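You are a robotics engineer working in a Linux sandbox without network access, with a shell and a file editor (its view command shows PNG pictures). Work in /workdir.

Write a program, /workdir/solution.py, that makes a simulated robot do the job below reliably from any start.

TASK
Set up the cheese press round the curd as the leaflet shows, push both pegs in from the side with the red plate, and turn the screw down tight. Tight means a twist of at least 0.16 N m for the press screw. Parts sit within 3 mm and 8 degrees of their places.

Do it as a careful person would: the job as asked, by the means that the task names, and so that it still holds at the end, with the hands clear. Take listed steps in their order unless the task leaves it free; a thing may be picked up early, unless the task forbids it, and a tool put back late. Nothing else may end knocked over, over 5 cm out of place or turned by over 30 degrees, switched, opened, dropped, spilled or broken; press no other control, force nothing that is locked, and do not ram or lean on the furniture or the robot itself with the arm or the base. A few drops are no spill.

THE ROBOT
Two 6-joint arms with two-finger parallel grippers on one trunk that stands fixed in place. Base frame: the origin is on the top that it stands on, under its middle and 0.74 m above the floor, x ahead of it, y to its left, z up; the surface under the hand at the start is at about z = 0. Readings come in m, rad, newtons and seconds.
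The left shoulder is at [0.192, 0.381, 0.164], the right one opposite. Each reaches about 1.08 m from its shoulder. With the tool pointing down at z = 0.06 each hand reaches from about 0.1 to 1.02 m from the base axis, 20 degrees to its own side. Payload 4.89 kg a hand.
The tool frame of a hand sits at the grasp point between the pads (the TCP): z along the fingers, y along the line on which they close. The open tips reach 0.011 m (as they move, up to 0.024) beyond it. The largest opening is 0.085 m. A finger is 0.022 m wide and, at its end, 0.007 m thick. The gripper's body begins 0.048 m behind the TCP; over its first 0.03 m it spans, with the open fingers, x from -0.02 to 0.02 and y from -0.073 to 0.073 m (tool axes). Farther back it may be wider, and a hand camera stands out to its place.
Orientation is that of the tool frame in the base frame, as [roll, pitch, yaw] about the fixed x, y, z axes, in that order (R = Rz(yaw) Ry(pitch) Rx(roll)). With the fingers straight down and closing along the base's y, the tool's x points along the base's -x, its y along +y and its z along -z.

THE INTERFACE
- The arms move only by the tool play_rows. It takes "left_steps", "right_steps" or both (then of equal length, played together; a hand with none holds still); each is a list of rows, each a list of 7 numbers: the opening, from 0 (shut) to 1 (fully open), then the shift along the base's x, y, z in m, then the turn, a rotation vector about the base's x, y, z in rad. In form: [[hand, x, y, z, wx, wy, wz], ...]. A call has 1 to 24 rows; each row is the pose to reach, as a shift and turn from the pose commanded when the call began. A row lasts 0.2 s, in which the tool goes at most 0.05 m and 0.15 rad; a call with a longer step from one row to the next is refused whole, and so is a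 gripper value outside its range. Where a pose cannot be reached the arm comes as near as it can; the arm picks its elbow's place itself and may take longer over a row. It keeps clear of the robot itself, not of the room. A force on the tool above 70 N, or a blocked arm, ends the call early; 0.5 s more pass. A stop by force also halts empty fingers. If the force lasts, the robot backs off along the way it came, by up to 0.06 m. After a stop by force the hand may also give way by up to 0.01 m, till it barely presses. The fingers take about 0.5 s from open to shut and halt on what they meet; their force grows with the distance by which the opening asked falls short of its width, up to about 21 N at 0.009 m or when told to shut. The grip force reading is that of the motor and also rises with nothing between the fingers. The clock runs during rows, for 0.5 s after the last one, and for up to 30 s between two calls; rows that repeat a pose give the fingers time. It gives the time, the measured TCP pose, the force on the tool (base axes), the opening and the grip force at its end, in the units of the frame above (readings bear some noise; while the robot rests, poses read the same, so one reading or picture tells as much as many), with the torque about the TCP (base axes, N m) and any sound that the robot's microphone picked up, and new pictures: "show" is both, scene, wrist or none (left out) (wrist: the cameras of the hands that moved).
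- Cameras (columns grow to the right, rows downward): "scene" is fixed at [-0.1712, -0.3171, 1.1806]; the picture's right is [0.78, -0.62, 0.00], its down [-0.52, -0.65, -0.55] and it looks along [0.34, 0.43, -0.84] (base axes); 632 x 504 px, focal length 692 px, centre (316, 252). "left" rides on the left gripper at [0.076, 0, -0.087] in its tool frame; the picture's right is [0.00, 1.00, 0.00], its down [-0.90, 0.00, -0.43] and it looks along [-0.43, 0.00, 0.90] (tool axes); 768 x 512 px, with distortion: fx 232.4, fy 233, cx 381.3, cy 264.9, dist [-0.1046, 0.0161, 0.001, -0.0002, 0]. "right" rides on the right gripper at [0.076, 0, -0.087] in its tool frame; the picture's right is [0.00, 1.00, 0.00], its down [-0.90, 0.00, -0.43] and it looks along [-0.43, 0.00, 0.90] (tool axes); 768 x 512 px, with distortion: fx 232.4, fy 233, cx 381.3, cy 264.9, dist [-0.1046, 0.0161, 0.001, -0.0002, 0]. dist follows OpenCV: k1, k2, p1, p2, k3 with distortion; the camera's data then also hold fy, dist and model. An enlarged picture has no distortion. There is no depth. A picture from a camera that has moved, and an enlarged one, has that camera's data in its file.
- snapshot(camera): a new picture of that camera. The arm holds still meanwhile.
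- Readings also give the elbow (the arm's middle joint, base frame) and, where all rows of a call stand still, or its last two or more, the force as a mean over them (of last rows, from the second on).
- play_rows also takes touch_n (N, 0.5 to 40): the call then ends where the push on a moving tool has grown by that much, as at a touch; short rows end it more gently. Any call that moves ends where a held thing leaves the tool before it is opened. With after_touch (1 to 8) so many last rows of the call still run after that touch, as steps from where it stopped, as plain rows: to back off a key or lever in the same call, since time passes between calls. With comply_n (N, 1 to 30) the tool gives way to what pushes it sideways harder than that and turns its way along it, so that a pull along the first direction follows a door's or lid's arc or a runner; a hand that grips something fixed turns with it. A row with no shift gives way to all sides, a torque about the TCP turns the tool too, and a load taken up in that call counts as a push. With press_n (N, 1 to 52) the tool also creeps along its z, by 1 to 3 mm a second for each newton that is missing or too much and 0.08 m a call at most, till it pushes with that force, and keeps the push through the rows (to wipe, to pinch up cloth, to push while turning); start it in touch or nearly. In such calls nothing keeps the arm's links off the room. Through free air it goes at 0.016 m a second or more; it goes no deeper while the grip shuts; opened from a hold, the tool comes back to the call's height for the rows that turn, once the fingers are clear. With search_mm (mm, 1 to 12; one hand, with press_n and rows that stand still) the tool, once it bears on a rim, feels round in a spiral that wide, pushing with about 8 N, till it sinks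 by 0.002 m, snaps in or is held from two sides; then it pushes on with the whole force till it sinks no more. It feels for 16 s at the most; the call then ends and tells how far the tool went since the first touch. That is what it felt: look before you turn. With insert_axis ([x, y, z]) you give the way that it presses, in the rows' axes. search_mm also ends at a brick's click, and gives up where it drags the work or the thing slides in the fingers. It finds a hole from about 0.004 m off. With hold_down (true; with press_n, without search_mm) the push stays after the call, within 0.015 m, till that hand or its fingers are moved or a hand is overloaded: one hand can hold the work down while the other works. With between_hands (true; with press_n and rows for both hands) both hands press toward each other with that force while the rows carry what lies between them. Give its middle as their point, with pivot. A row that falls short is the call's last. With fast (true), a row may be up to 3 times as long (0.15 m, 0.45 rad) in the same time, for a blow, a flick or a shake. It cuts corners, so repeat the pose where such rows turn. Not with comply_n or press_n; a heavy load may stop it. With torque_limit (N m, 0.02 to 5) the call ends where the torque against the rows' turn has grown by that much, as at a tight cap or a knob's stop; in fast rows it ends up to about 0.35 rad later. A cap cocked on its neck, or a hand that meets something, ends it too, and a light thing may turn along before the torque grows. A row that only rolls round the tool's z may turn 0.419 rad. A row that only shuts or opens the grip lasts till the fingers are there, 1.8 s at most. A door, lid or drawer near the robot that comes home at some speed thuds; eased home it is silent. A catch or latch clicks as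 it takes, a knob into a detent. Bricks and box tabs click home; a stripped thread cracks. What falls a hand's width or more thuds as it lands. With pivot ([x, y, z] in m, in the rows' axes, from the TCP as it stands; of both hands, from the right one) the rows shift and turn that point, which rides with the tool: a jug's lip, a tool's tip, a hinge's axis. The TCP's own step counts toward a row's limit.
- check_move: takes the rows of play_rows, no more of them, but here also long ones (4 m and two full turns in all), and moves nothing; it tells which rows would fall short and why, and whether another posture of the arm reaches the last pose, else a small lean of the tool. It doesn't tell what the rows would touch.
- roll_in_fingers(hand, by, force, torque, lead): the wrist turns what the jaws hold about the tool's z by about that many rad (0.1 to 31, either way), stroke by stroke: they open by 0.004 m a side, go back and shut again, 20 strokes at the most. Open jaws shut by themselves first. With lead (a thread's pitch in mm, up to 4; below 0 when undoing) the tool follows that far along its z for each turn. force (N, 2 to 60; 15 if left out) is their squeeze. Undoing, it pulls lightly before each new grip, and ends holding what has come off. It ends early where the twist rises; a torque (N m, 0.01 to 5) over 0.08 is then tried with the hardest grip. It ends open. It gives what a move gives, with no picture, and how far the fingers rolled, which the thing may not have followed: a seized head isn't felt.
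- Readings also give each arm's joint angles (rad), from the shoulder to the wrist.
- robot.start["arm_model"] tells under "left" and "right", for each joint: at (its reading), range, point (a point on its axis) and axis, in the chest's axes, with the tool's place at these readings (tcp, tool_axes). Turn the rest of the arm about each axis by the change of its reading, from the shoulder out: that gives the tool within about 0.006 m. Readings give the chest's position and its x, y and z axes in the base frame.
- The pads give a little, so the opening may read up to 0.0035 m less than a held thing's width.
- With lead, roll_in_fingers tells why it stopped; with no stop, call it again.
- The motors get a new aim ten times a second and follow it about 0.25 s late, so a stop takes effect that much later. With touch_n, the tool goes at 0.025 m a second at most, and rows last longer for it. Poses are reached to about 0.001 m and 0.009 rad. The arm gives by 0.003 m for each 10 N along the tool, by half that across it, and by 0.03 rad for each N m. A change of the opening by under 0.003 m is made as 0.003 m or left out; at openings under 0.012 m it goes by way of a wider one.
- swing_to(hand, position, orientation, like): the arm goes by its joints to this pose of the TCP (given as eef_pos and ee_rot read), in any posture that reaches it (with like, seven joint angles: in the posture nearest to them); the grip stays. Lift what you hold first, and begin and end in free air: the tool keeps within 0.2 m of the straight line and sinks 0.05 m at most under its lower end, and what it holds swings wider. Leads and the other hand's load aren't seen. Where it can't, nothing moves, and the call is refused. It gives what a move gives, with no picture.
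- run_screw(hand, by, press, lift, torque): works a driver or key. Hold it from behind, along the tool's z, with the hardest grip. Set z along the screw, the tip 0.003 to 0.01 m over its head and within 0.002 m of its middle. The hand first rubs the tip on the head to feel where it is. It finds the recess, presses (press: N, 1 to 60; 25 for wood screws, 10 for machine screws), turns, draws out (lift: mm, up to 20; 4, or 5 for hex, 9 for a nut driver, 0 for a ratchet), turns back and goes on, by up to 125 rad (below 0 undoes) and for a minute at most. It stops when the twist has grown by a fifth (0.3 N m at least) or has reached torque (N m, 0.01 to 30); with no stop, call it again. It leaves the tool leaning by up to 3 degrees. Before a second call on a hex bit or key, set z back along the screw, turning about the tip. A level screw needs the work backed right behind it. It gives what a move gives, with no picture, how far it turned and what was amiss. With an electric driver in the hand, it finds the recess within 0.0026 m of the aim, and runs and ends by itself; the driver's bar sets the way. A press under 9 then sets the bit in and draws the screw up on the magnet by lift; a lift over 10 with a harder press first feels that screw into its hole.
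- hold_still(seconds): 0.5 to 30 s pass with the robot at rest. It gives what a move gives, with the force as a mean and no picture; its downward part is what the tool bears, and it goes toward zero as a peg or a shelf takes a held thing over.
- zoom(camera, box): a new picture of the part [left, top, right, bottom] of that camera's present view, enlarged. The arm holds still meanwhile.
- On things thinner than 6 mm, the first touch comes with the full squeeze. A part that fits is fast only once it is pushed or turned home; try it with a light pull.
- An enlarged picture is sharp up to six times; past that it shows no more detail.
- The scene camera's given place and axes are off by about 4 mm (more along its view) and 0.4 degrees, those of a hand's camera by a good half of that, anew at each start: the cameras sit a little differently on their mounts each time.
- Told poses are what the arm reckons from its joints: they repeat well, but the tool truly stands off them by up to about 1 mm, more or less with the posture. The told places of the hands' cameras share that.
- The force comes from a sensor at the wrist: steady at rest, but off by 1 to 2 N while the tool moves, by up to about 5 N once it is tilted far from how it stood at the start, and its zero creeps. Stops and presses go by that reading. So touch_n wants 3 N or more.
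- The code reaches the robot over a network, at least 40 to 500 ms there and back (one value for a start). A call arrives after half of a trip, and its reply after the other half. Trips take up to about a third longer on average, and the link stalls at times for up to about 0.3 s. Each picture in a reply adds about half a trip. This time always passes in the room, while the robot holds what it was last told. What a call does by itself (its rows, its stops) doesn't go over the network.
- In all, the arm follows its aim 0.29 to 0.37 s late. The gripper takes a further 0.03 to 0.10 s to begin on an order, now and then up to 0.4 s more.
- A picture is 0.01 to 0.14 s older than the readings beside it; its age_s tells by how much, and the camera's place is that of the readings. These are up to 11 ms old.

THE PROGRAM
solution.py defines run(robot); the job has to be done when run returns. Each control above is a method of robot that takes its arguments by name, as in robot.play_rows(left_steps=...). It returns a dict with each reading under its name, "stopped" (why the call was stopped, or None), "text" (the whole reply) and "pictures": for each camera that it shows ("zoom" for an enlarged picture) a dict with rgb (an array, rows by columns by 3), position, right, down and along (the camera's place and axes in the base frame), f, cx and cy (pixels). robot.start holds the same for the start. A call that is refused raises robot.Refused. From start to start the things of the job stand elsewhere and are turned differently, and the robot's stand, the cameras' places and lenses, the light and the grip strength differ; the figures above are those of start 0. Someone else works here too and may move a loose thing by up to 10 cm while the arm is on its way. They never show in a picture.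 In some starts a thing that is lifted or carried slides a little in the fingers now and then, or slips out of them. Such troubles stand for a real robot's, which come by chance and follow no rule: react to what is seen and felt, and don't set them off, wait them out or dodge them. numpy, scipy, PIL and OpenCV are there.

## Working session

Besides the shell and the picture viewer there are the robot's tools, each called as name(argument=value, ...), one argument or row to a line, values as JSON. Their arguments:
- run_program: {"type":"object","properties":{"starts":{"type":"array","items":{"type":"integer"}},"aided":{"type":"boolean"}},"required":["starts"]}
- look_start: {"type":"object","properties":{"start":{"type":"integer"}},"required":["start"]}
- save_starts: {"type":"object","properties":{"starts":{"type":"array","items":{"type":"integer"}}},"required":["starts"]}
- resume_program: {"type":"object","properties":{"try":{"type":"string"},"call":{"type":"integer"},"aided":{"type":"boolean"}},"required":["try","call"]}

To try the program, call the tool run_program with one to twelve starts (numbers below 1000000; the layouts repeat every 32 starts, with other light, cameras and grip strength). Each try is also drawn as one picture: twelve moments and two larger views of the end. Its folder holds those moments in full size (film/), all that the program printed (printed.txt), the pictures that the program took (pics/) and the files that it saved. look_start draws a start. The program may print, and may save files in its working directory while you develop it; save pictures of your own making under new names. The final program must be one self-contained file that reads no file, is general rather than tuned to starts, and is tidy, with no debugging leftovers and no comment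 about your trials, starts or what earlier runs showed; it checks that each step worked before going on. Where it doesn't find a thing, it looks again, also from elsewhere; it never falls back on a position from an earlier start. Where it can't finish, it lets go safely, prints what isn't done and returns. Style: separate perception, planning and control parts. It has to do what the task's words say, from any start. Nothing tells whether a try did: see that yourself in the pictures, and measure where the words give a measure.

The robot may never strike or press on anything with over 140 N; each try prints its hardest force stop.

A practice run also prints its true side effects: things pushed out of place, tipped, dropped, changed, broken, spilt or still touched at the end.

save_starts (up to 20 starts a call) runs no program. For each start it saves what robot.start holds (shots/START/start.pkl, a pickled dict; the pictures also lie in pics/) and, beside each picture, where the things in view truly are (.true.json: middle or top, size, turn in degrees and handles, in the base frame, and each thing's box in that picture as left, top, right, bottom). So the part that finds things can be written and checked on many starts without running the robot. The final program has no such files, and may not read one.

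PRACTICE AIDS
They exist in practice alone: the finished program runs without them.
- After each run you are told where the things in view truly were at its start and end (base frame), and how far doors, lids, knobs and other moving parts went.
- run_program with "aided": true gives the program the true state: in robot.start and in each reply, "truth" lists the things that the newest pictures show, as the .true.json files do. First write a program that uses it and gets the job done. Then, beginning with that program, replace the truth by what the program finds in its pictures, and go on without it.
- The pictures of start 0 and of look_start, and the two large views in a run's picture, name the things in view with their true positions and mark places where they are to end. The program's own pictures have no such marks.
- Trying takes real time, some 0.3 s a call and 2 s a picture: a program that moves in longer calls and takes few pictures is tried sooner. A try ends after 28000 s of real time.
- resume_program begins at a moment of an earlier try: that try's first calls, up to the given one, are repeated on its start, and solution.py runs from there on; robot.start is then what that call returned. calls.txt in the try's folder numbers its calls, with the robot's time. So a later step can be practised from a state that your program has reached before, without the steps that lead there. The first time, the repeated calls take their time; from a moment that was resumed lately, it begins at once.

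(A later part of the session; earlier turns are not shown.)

View /workdir/viz/a.png

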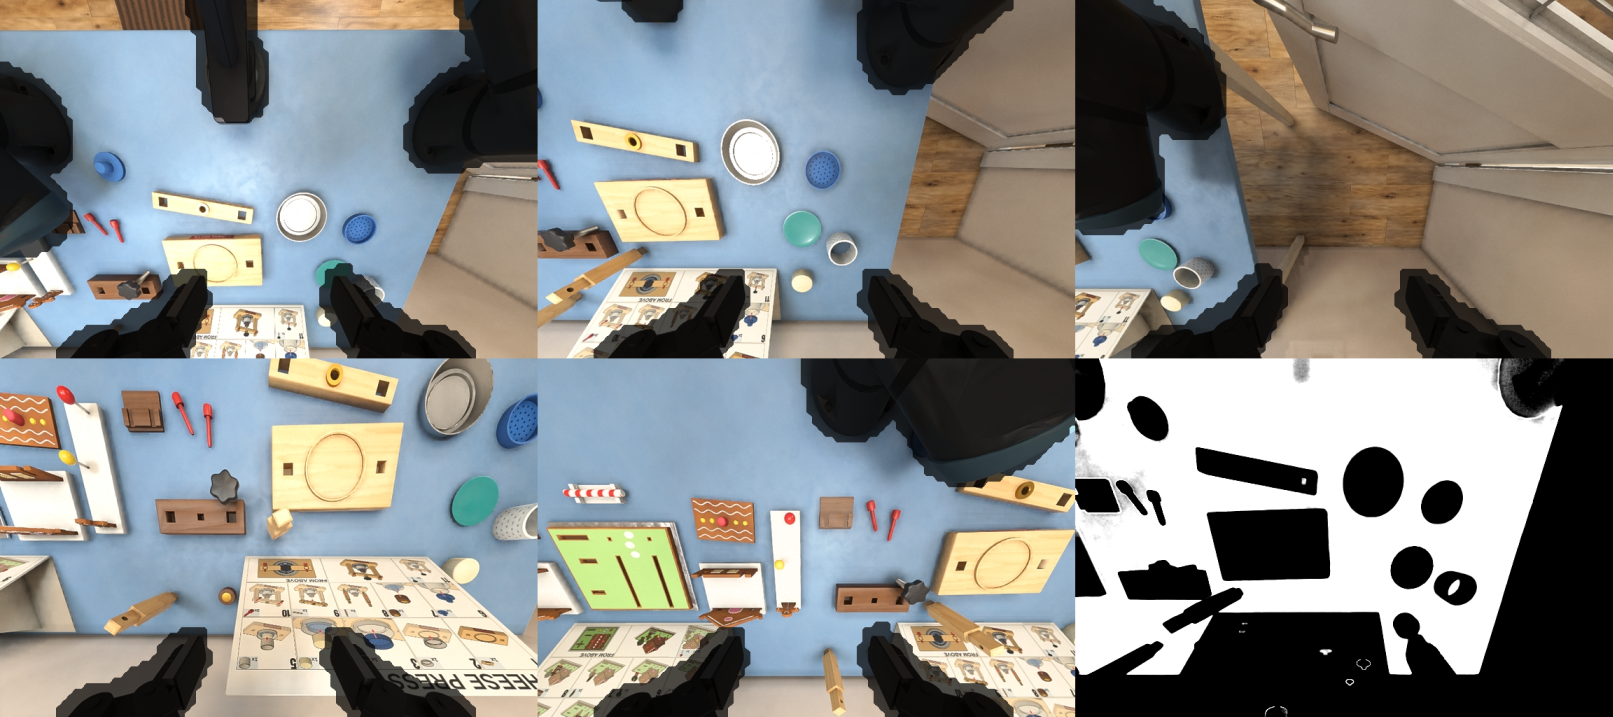

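```bash
cd /workdir && wc -l src/*.py dev/*.py && cat src/00_head.py src/10_geometry.py src/20_solids.py
```

```text
    11 src/00_head.py
    81 src/10_geometry.py
   286 src/20_solids.py
   100 src/22_robot_shapes.py
    89 src/24_parts.py
   231 src/30_camera.py
   132 src/34_finder.py
    63 src/40_scene.py
    85 src/50_kinematics.py
   114 src/52_routes.py
   151 src/54_grasps.py
   117 src/60_arm.py
     7 dev/build.py
    66 dev/devkit.py
    32 dev/dims.py
    16 dev/draw.py
    47 dev/exp1.py
    54 dev/exp2.py
    28 dev/exp3.py
    20 dev/exp4.py
    25 dev/exp5.py
    13 dev/exp6.py
    13 dev/exp7.py
    31 dev/exphead.py
   100 dev/expkit.py
    14 dev/kin_test.py
     5 dev/load.py
     7 dev/m15.py
    15 dev/m7.py
    52 dev/measure.py
    12 dev/mont.py
    10 dev/offline.py
    45 dev/qlib.py
    30 dev/rz.py
    12 dev/surv.py
    10 dev/t.py
    15 dev/truth.py
  2139 total
"""Assemble the cheese press round the curd, peg the beam and turn the screw down tight."""

import itertools
from collections import namedtuple
from functools import cached_property, lru_cache

import cv2
import numpy as np
from scipy import ndimage
from scipy.spatial import cKDTree
from scipy.spatial.transform import Rotation
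# ======================================================================================
# Geometry: poses are 4 x 4 matrices, lengths are metres
# ======================================================================================

MM = 0.001
X, Y, Z = np.eye(3)


def unit(v):
    v = np.asarray(v, float)
    return v / np.maximum(np.linalg.norm(v, axis=-1, keepdims=True), 1e-12)


def pose(rotation=None, position=(0.0, 0.0, 0.0)):
    T = np.eye(4)
    if rotation is not None:
        T[:3, :3] = rotation
    T[:3, 3] = position
    return T


def shift(*v):
    return pose(position=v[0] if len(v) == 1 else v)


def turn(axis, angle=1.0):
    return pose(cv2.Rodrigues(np.asarray(axis, float) * angle)[0])


def turn_about(point, rotvec):
    return shift(point) @ turn(rotvec) @ shift(-np.asarray(point))


def frame(origin, z, x):
    """The pose with this origin and z axis whose x axis lies as near to x as it can."""
    z = unit(z)
    y = np.cross(z, x)
    y = unit(y if np.linalg.norm(y) > 1e-6 else np.cross(z, np.roll(z, 1) + 0.1 * X))
    return pose(np.column_stack([np.cross(y, z), y, z]), origin)


def inverse(T):
    return pose(T[:3, :3].T, -T[:3, :3].T @ T[:3, 3])


def apply(T, points):
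    return np.asarray(points) @ T[:3, :3].T + T[:3, 3]


def rotvec_between(A, B):
    """The turn, in base axes, that takes the orientation of A to that of B."""
    return Rotation.from_matrix(B[:3, :3] @ A[:3, :3].T).as_rotvec()


def angle_between(a, b):
    return float(np.arctan2(np.linalg.norm(np.cross(a, b)), np.dot(a, b)))


def swing(a, b):
    """The shortest turn that takes direction a to direction b, as a rotation vector."""
    return unit(np.cross(a, b)) * angle_between(a, b)


def distance(A, B):
    return float(np.linalg.norm(A[:3, 3] - B[:3, 3]))


def blend(A, B, t):
    T = turn(rotvec_between(A, B), t) @ A
    T[:3, 3] = A[:3, 3] + t * (B[:3, 3] - A[:3, 3])
    return T


def line(A, B, step=0.01, angle_step=0.05):
    """Poses along the straight way from A (left out) to B."""
    n = max(1, int(np.ceil(max(distance(A, B) / step, np.linalg.norm(rotvec_between(A, B)) / angle_step))))
    return [blend(A, B, k / n) for k in range(1, n + 1)]


def wrap(angle):
    return (angle + np.pi) % (2 * np.pi) - np.pi
# ======================================================================================
# Solids: the shapes that parts and grippers are modelled from
# ======================================================================================

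Ridges = namedtuple("Ridges", "point tangent normal1 normal2 radius")
Outline = namedtuple("Outline", "point tangent normal weight")


def join(items):
    return type(items[0])(*[np.concatenate(field) for field in zip(*items)])


def spread(length, spacing, least=2):
    """Fractions spread evenly over a length."""
    n = max(least, int(round(length / spacing)))
    return (np.arange(n) + 0.5) / n


def straight_ridge(a, b, normal1, normal2, radius, spacing):
    a, b = np.asarray(a, float), np.asarray(b, float)
    t = 0.06 + 0.88 * spread(np.linalg.norm(b - a), spacing, 4)[:, None]
    same = np.ones_like(t)
    return Ridges(a + t * (b - a), same * unit(b - a), same * normal1, same * normal2, same[:, 0] * radius)


class Solid:
    """A shape in its own frame, which stands at `place` in the frame of its body."""

    def __init__(self, colour, place, low, high):
        self.colour = colour
        self.place = np.eye(4) if place is None else place
        self.unplace = inverse(self.place)
        self.low, self.high = np.asarray(low, float), np.asarray(high, float)

    def depth(self, points):
        """Signed distance from the surface, negative inside."""
        return self.local_depth(apply(self.unplace, points))

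    def placed(self, ridges):
        R = self.place[:3, :3].T
        return Ridges(apply(self.place, ridges.point), ridges.tangent @ R, ridges.normal1 @ R,
                      ridges.normal2 @ R, ridges.radius)

    def corners(self):
        return apply(self.place, list(itertools.product(*zip(self.low, self.high))))

    def limbs(self, eye, spacing):
        """Where a curved surface turns away from the eye."""
        return []


class Block(Solid):
    """A box with rounded edges, or with a bevel (inset, height) round its top."""

    def __init__(self, low, high, colour="black", radius=0.0, bevel=None, place=None):
        super().__init__(colour, place, low, high)
        self.middle, self.half = (self.low + self.high) / 2, (self.high - self.low) / 2
        self.radius, self.bevel = radius, bevel

    def local_depth(self, points):
        q = np.abs(points - self.middle) - self.half + self.radius
        outside = np.maximum(q, 0)
        d = (np.sqrt(np.einsum("...i,...i", outside, outside)) - self.radius
             + np.minimum(np.maximum(np.maximum(q[..., 0], q[..., 1]), q[..., 2]), 0))
        if self.bevel:
            nz, nr = unit(self.bevel)
            side = np.maximum(q[..., 0], q[..., 1]) - self.radius
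            d = np.maximum(d, nr * side + nz * (points[..., 2] - self.high[2] + self.bevel[1]))
        return d

    def ridges(self, spacing):
        found = []
        axes = np.eye(3)
        for i, s, t in itertools.product(range(3), (-1, 1), (-1, 1)):
            j, k = (i + 1) % 3, (i + 2) % 3
            n1, n2 = s * axes[j], t * axes[k]
            centre = self.middle + (n1 + n2) * (self.half - self.radius)
            reach = axes[i] * (self.half - self.radius)
            if self.bevel and (n1 + n2)[2] > 0:
                side = n1 + n2 - Z
                slope = unit(side * self.bevel[1] + Z * self.bevel[0])
                foot, brim = centre - Z * self.bevel[1], centre - side * self.bevel[0]
                short = reach - axes[i] * self.bevel[0]
                found += [straight_ridge(foot - reach, foot + reach, side, slope, 0, spacing),
                          straight_ridge(brim - short, brim + short, slope, Z, 0, spacing)]
            else:
                found.append(straight_ridge(centre - reach, centre + reach, n1, n2, self.radius, spacing))
        return self.placed(join(found))

    def skin(self, spacing):
        points, normals = [], []
        for i, s in itertools.product(range(3), (-1, 1)):
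            ticks = [self.low[a] + 2 * self.half[a] * spread(2 * self.half[a], spacing) for a in range(3)]
            ticks[i] = [self.middle[i] + s * self.half[i]]
            points.append(np.array(list(itertools.product(*ticks))))
            normals.append(np.tile(s * np.eye(3)[i], (len(points[-1]), 1)))
        return apply(self.place, np.vstack(points)), np.vstack(normals) @ self.place[:3, :3].T


class Lathe(Solid):
    """A solid of revolution about z. Its profile is a counter-clockwise loop of (r, z[, rounding])."""

    def __init__(self, profile, colour=None, place=None):
        self.start = np.array([v[:2] for v in profile], float)
        self.rounding = np.array([v[2] if len(v) > 2 else 0.0 for v in profile])
        self.step = np.roll(self.start, -1, 0) - self.start
        self.normal = unit(self.step[:, ::-1] * [1, -1])
        self.faces = np.flatnonzero(2 * self.start[:, 0] + self.step[:, 0] > 0)
        r = self.start[:, 0].max()
        super().__init__(colour, place, (-r, -r, self.start[:, 1].min()), (r, r, self.start[:, 1].max()))

    def rounded(self, i):
        """The centre of the rounding at a vertex, and the normals of the faces that meet there."""
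        n1, n2 = self.normal[i - 1], self.normal[i]
        return self.start[i] - self.rounding[i] * (n1 + n2) / (1 + n1 @ n2), n1, n2

    @cached_property
    def section(self):
        """The profile with its roundings cut off, as rows of (r, z, step in r, step in z)."""
        points = []
        for i, radius in enumerate(self.rounding):
            centre, n1, n2 = self.rounded(i)
            points += [centre + radius * unit(n) for n in (n1, n1 + n2, n2)] if radius else [centre]
        rows = np.hstack([points, np.roll(points, -1, 0) - points])
        return rows[2 * rows[:, 0] + rows[:, 2] > 0]

    def local_depth(self, points):
        r, z = np.hypot(points[..., 0], points[..., 1]), points[..., 2]
        nearest = np.full(r.shape, np.inf)
        inside = np.zeros(r.shape, bool)
        for r0, z0, dr, dz in self.section:
            pr, pz = r - r0, z - z0
            t = np.clip((pr * dr + pz * dz) / (dr * dr + dz * dz), 0, 1)
            nearest = np.minimum(nearest, (pr - t * dr) ** 2 + (pz - t * dz) ** 2)
            if dz:
                inside ^= ((pz < 0) != (pz < dz)) & (pr < pz * dr / dz)
        return np.where(inside, -1, 1) * np.sqrt(nearest)

    @staticmethod
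    def revolve(rz, angles):
        rz = np.broadcast_to(rz, (len(angles), 2))
        return np.column_stack([rz[:, 0] * np.cos(angles), rz[:, 0] * np.sin(angles), rz[:, 1]])

    def ridges(self, spacing):
        found = []
        for i in np.flatnonzero(self.start[:, 0] > 0):
            centre, n1, n2 = self.rounded(i)
            a = 2 * np.pi * spread(2 * np.pi * self.start[i, 0], spacing, 16)
            found.append(Ridges(self.revolve(centre, a), self.revolve((1, 0), a + np.pi / 2), self.revolve(n1, a),
                                self.revolve(n2, a), np.full(len(a), self.rounding[i])))
        return self.placed(join(found))

    def limbs(self, eye, spacing):
        eye = apply(self.unplace, eye)
        R = self.place[:3, :3].T
        found = []
        for i in self.faces:
            (r, z), (nr, nz), length = self.start[i], self.normal[i], np.linalg.norm(self.step[i])
            cosine = (nr * r - nz * (eye[2] - z)) / (nr * np.hypot(eye[0], eye[1]) + 1e-12)
            if nr > 0.3 and abs(cosine) < 0.95 and length > 3 * MM:
                rz = self.start[i] + (0.1 + 0.8 * spread(length, spacing / 2)[:, None]) * self.step[i]
                for sign in (-1, 1):
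                    a = np.full(len(rz), np.arctan2(eye[1], eye[0]) + sign * np.arccos(cosine))
                    found.append(Outline(apply(self.place, self.revolve(rz, a)),
                                         self.revolve(unit(self.step[i]), a) @ R,
                                         self.revolve(self.normal[i], a) @ R, np.ones(len(a))))
        return found

    def skin(self, spacing):
        points, normals = [], []
        for i in self.faces:
            for k, t in enumerate(spread(np.linalg.norm(self.step[i]), spacing, 1)):
                rz = self.start[i] + t * self.step[i]
                a = 2 * np.pi * spread(2 * np.pi * rz[0], spacing, 6) + k + i
                points.append(self.revolve(rz, a))
                normals.append(self.revolve(self.normal[i], a))
        return apply(self.place, np.vstack(points)), np.vstack(normals) @ self.place[:3, :3].T


class Star(Lathe):
    """A disc with rounded edges whose rim waves in and out by `wave`; it is solid out to the lobes' tips."""

    def __init__(self, radius, low, high, rounding, lobes, wave, colour):
        super().__init__([(0, low), (radius, low, rounding), (radius, high, rounding), (0, high)], colour)
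        self.lobes, self.wave = lobes, wave

    def inset(self, points):
        """How far the rim lies inside the circle of the tips, in the direction of points."""
        return self.wave * (1 - np.cos(self.lobes * np.arctan2(points[..., 1], points[..., 0])))

    def local_depth(self, points):
        return super().local_depth(points + self.inset(points)[..., None] * unit(points * [1, 1, 0]))

    def ridges(self, spacing):
        r = super().ridges(spacing)
        out = unit(r.point * [1, 1, 0])
        rim = r.point + (r.radius - self.inset(r.point))[:, None] * out
        slope = -self.wave * self.lobes * np.sin(self.lobes * np.arctan2(out[:, 1], out[:, 0]))
        tangent = unit(r.tangent * np.hypot(rim[:, :1], rim[:, 1:2]) + slope[:, None] * out)
        side = np.cross(tangent, Z)
        normals = [np.where(np.abs(n[:, 2:]) > 0.5, n, side) for n in (r.normal1, r.normal2)]
        return Ridges(rim - r.radius[:, None] * side, tangent, *normals, r.radius)

    def limbs(self, eye, spacing):
        return []


class Body:
    """Solids joined together, less the holes cut from them; solids without a colour are not looked for."""

    def __init__(self, solids, holes=(), spacing=3 * MM):
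        self.solids, self.holes, self.spacing = list(solids), list(holes), spacing
        corners = np.vstack([s.corners() for s in self.solids])
        self.low, self.high = corners.min(0), corners.max(0)
        self.middle = (self.low + self.high) / 2
        self.radius = np.linalg.norm(self.high - self.middle)

    def depth(self, points, within=np.inf):
        """Signed distance of points; beyond `within` it is only a lower bound."""
        points = np.asarray(points)
        gap = np.maximum(np.abs(points - self.middle) - (self.high - self.middle), 0)
        d = np.sqrt(np.einsum("...i,...i", gap, gap))
        near = d <= within
        if near.any():
            p = points[near]
            exact = np.min([s.depth(p) for s in self.solids], axis=0)
            for hole in self.holes:
                exact = np.maximum(exact, -hole.depth(p))
            d[near] = exact
        return d

    @cached_property
    def ridges(self):
        found = [s.ridges(self.spacing) for s in self.solids if s.colour]
        for hole in self.holes:
            rim = hole.ridges(self.spacing / 2)
            mouth = np.abs(np.min([s.depth(rim.point) for s in self.solids], axis=0)) < 0.2 * MM
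            rim = Ridges(*[field[mouth] for field in rim])
            opens1 = (np.min([s.depth(rim.point + MM * rim.normal1) for s in self.solids], axis=0) > 0.5 * MM)[:, None]
            found.append(rim._replace(normal1=np.where(opens1, rim.normal1, -rim.normal1),
                                      normal2=np.where(opens1, -rim.normal2, rim.normal2)))
        return join(found)

    def outline(self, eye):
        """The edges that may show to an eye at this place, hidden or not."""
        r = self.ridges
        sight = unit(eye - r.point)
        facing1, facing2 = np.sum(r.normal1 * sight, 1) > 0, np.sum(r.normal2 * sight, 1) > 0
        crest = unit(r.normal1 + r.normal2)
        across = unit(np.cross(r.tangent, sight))
        across *= np.sign(np.sum(across * crest, 1))[:, None]
        contour = facing1 != facing2
        normal = np.where(contour[:, None], across, crest)
        weight = np.where(contour, 1.0, np.where(r.radius > 0, 0.05, 0.6))
        keep = facing1 | facing2
        found = Outline((r.point + r.radius[:, None] * normal)[keep], r.tangent[keep], normal[keep], weight[keep])
        return join([found] + [limb for s in self.solids for limb in s.limbs(eye, self.spacing)])

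    def skin(self, spacing):
        """Points on the outside, with their normals and colours."""
        points, normals, colours = [], [], []
        for s in self.solids:
            p, n = s.skin(spacing)
            outside = (self.depth(p + 0.6 * MM * n) > 0.3 * MM) & (self.depth(p) < 1.2 * MM)
            points.append(p[outside])
            normals.append(n[outside])
            colours += [s.colour] * int(outside.sum())
        return np.vstack(points), np.vstack(normals), np.array(colours, object)


def hidden(points, eye, things):
    """Which points are screened from the eye by one of the (body, pose) things."""
    reach = np.linalg.norm(eye - points, axis=1)
    sight = (eye - points) / reach[:, None]
    steps = np.concatenate([0.5 * MM * 1.15 ** np.arange(28), np.arange(0.025, 0.2, 0.004), np.arange(0.2, 0.7, 0.012)])
    slack = np.minimum(0.015 * steps, MM) - 0.1 * MM
    screened = np.zeros(len(points), bool)
    for body, T in things:
        to_middle = apply(T, body.middle) - points
        along = np.clip(np.sum(to_middle * sight, 1), 0, reach)
        rays = np.flatnonzero(~screened & (np.linalg.norm(to_middle - along[:, None] * sight, axis=1) < body.radius))
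        ray, step = np.nonzero((np.abs(steps - along[rays, None]) < body.radius) & (steps < reach[rays, None] - 0.015))
        ray = rays[ray]
        samples = apply(inverse(T), points[ray] + steps[step, None] * sight[ray])
        screened[ray[body.depth(samples, MM) < slack[step]]] = True
    return screened
```

```bash
cd /workdir && cat src/22_robot_shapes.py src/24_parts.py
```

```text
# ======================================================================================
# The robot's own shape
# ======================================================================================

FULL_GAP = 0.0853
CAMERA_MOUNT = frame((0.0756, 0, -0.087), (-0.4307, 0, 0.9025), Y)
TOOL_DOWN = frame((0, 0, 0), -Z, -X)


def finger_reach(gap):
    """How far the finger tips stand beyond the tool's origin at an opening."""
    return 0.011 - 0.044 + np.sqrt(0.0575 ** 2 - (0.037 - (FULL_GAP - gap) / 2) ** 2)


def bar(a, b, width, thickness):
    """A link of the gripper, between two points (y, z) of the tool frame."""
    a, b = np.array([0, *a]), np.array([0, *b])
    half = np.array([width, thickness, thickness]) / 2
    return Block(-half, half + np.linalg.norm(b - a) * Z, radius=0.45 * thickness, place=frame(a, b - a, X))


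def finger_pads(gap):
    y, tip = gap / 2, finger_reach(gap)
    return [Block((-0.011, y, tip - 0.038), (0.011, y + 0.0073, tip), place=turn(Z, a)) for a in (0, np.pi)]


@lru_cache(None)
def gripper_body(gap_mm):
    """The gripper in the tool frame, for an opening in whole millimetres."""
    gap = gap_mm * MM
    y, tip, shut = gap / 2, finger_reach(gap), 1 - gap / FULL_GAP
    solids = finger_pads(gap)
    elbow = (0.063 - 0.012 * shut ** 1.5, -0.088 + 0.024 * shut)
    for a in (0, np.pi):
        solids.append(Block((-0.008, y + 0.007, tip - 0.045), (0.008, y + 0.0138, tip - 0.0065), place=turn(Z, a)))
    for s in (-1, 1):
        inner, outer = (s * (y + 0.0075), tip - 0.043), (s * (y + 0.026), tip - 0.051)
        solids += [bar(inner, (s * 0.013, -0.078), 0.036, 0.012), bar(inner, outer, 0.026, 0.012),
                   bar(outer, (s * elbow[0], elbow[1]), 0.027, 0.013)]
    solids += [Block((-0.017, -0.022, -0.075), (0.017, 0.022, -0.049)),
               Block((-0.02, -0.05, -0.095), (0.02, 0.05, -0.066), radius=0.012)]
    return Body(solids)


def spheres_in(block):
    """Spheres (x, y, z, radius) that fill a block."""
    radius = block.half.min()
    ticks = [np.linspace(lo + radius, hi - radius, int(np.ceil((hi - lo - 2 * radius) / (1.9 * radius) - 0.01)) + 1)
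             for lo, hi in zip(block.low, block.high)]
    centres = apply(block.place, list(itertools.product(*ticks)))
    return np.column_stack([centres, np.full(len(centres), radius)])


@lru_cache(None)
def hand_spheres(gap_mm):
    """Rows of (x, y, z, radius, margin) that stand for the gripper and its camera."""
    solids = gripper_body(gap_mm).solids
    corners = np.vstack([pad.corners() for pad in solids[:2]])
    groups = [(np.column_stack([corners, np.zeros(len(corners))]), MM),
              (np.vstack([spheres_in(s) for s in solids[:4]]), 1.2 * MM),
              (np.vstack([spheres_in(s) for s in solids[4:]]), 3 * MM),
              (np.array([[0, 0, -0.105, 0.04], [0, 0, -0.135, 0.043], [-0.042, 0, -0.105, 0.022],
                         [0.05, 0, -0.11, 0.02], [0.082, -0.01, -0.099, 0.024], [0.082, 0.01, -0.099, 0.024]]), 8 * MM)]
    return np.vstack([np.column_stack([rows, np.full(len(rows), margin)]) for rows, margin in groups])


def arm_capsules(kinematics, q):
    """The arm's links as (start, end, radius), from the shoulder to the wrist, for rows of joint angles."""
    c = kinematics.chain(q)
    side, link, elbow, wrist, knuckle = (c[k] for k in ("side", "link", "elbow", "wrist", "knuckle"))
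    base, tool_z = kinematics.base + 0 * side, c["tool"][:, :3, 2]
    offset = kinematics.shoulder_offset * side
    return [(base + 0.05 * side, base + 0.158 * side, 0.062), (base + offset, elbow + offset, 0.052),
            (elbow + 0.02 * side, elbow + 0.155 * side, 0.06), (elbow, wrist, 0.042),
            (wrist - 0.015 * side, wrist + 0.11 * side, 0.042), (knuckle - 0.11 * link, knuckle, 0.042),
            (knuckle - 0.02 * tool_z, knuckle + 0.085 * tool_z, 0.042)]


def stand_capsules(bases):
    """What of the robot never moves: the arms' columns and the camera pole between them."""
    found = [((0, 0, 0), (0, 0, 0.03), 0.05), ((-0.08, 0, 0.075), (0.025, 0, 0.075), 0.035),
             ((-0.01, 0, 0.08), (-0.2, 0, 0.9), 0.025)]
    for base in bases:
        found += [(base * [1, 1, 0], base * [1, 1, 0.1], 0.078), (base * [1, 1, 0.3], base + 0.012 * Z, 0.062)]
    return [Capsule(*c) for c in found]


class Capsule:
    """A round-ended rod in the base frame; it screens and collides like a body."""

    def __init__(self, start, end, thickness):
        self.start, self.span = np.ravel(start).astype(float), np.ravel(end) - np.ravel(start)
        self.thickness = thickness
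        self.middle = self.start + self.span / 2
        self.radius = np.linalg.norm(self.span) / 2 + thickness

    def depth(self, points, within=None):
        p = points - self.start
        p = p - np.clip(p @ self.span / (self.span @ self.span), 0, 1)[..., None] * self.span
        return np.sqrt(np.einsum("...i,...i", p, p)) - self.thickness
# ======================================================================================
# The kit: each part's shape in millimetres, with z up as it stands in the finished press
# ======================================================================================


def profile(colour, *vertices, place=None):
    return Lathe([tuple(MM * v for v in vertex) for vertex in vertices], colour, place)


def plank(half_x, half_y, low, high, colour="wood", x=0.0, y=0.0, radius=0.0, bevel=None, place=None):
    return Block(MM * np.array([x - half_x, y - half_y, low]), MM * np.array([x + half_x, y + half_y, high]),
                 colour, MM * radius, bevel and tuple(MM * v for v in bevel), place)


def tipped(degrees, axis=X):
    return turn(axis, np.radians(degrees))


BASE_TOP, POST_SPAN = 0.036, 0.088
POST_FOOT, POST_SHOULDER, POST_HOLE = 0.024, 0.143, 0.171
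BEAM_SIDE, PEG_SHAFT, PEG_LENGTH = 0.018, 0.045, 0.061
SCREW_KNOB, SCREW_PITCH = 0.08, 1.75 * MM

BODIES = {
    "base": Body([plank(118, 68, 0, 36, radius=3), plank(40, 0.4, 6, 30, "red", y=-68),
                  profile("wood", (52, 36), (56.8, 36), (56, 40.8), (53.4, 40.8), (52, 38))],
                 [plank(9, 10.1, 11, 36, x=x) for x in (-88, 88)]),
    "dish": Body([profile("steel", (0, 0), (50, 0), (58, 24), (55.8, 24), (48.6, 3.8), (42, 3.8), (41.2, 7.9),
                          (39.8, 7.9), (38.8, 3.8), (0, 3.8))]),
    "drainer": Body([profile("blue", (0, 0), (38, 0), (38, 18), (35.3, 18), (34.1, 16), (34.1, 5), (0, 5))]),
    "curd": Body([profile("cream", (0, 0), (28, 0, 3.9), (28, 36, 3.9), (0, 36))]),
    "hoop": Body([profile("white", (29.8, 0), (33.4, 0), (33.4, 51.8, 0.8), (29.8, 51.8))]),
    "follower": Body([profile("blue", (0, 0), (29.4, 0), (29.4, 10), (11, 10), (11, 30.5), (9.6, 33), (0, 33))]),
    "block": Body([profile("brown", (0, 11.7), (11.5, 11.7), (12, 0), (20, 0), (19.7, 24, 2.5), (0, 24)),
                   profile("brass", (0, 24), (11, 24), (11, 25.6), (0, 25.6))]),
    "post": Body([plank(14, 15, 24, 143, radius=2), plank(8.7, 9.8, 0, 24), plank(9, 10, 143, 191, bevel=(1.9, 2.4))],
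                 [profile(None, (0, -10), (4.1, -10), (4.1, 10), (0, 10), place=shift(POST_HOLE * Z) @ tipped(90))]),
    "beam": Body([plank(112, 18, 0, 23.5, radius=2),
                  profile("brass", (6.4, 23.5), (14, 23.5), (14, 28.2), (7.8, 28.2), (6.4, 26.2))],
                 [plank(9.3, 10.3, 0, 23.5, x=x) for x in (-88, 88)]
                 + [profile(None, (0, -1), (6.3, -1), (6.3, 30), (0, 30))]),
    "peg": Body([profile("red", (0, 0), (2.1, 0), (3.8, 4.8), (3.8, 45), (7.8, 45), (7.8, 60.8, 1.2), (0, 60.8))],
                spacing=1.5 * MM),
    "screw": Body([profile("steel", (0, 0), (5, 0), (5, 3), (5.9, 4), (5.9, 62), (0, 62)),
                   profile("black", (0, 62), (9.8, 62), (9.8, 72.5), (0, 72.5)),
                   Star(25.9 * MM, 72.5 * MM, 87.5 * MM, 2 * MM, 6, 2.4 * MM, "black")], spacing=2 * MM),
    "leaflet": Body([plank(210, 152, -1, 0, "paper", y=152, place=shift(-0.0965 * Y) @ tipped(60.6)),
                     plank(210, 96, 0, 1, None), plank(210, 0.5, 0, 230, None, y=45)], spacing=10 * MM),
    "holder": Body([plank(88, 32, 0, 34, "brown", radius=2)], spacing=5 * MM),
    "rest": Body([plank(34, 30, 0, 5, "brown"), plank(34, 14, 5, 14, "brown", y=10)]),
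    "saucer": Body([profile("green", (0, 0), (44, 0), (45.5, 8), (0, 8))]),
}

# How many equal turns about z leave a thing the same; the others are round.
FOLDS = {"base": 1, "post": 2, "beam": 2, "leaflet": 1, "holder": 2, "rest": 1}

# The ways in which a thing can rest besides upright.
TOPPLED = {"drainer": [tipped(180)], "curd": [tipped(90)], "hoop": [tipped(90)], "block": [tipped(90), tipped(180)],
           "follower": [tipped(132), tipped(180)], "post": [tipped(90), tipped(90, Y)], "beam": [tipped(90)],
           "peg": [tipped(83.5), tipped(180)], "screw": [tipped(74.5), tipped(180)]}


@lru_cache(None)
def skin_of(kind):
    """Points on a thing's outside, with their normals and colours."""
    body = BODIES[kind]
    return body.skin(np.clip(body.radius / 14, 2 * MM, 20 * MM))


def lowest_point(kind, T):
    body = BODIES[kind]
    ridges = body.ridges
    return (apply(T, ridges.point)[:, 2] - ridges.radius).min()


@lru_cache(None)
def rests_of(kind):
    """The poses in which a thing rests on the plane z = 0 with its middle over the origin."""
    centred = [R @ shift(-BODIES[kind].middle) for R in [np.eye(4)] + TOPPLED.get(kind, [])]
    return [shift(-lowest_point(kind, T) * Z) @ T for T in centred]


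def symmetries(kind):
    """The turns that leave a thing the same."""
    count = FOLDS.get(kind, 24)
    turns = [turn(Z, 2 * np.pi * k / count) for k in range(count)]
    if kind in ("curd", "hoop"):
        turns += [T @ turn_about(BODIES[kind].middle, np.pi * X) for T in turns]
    return np.array(turns)
```

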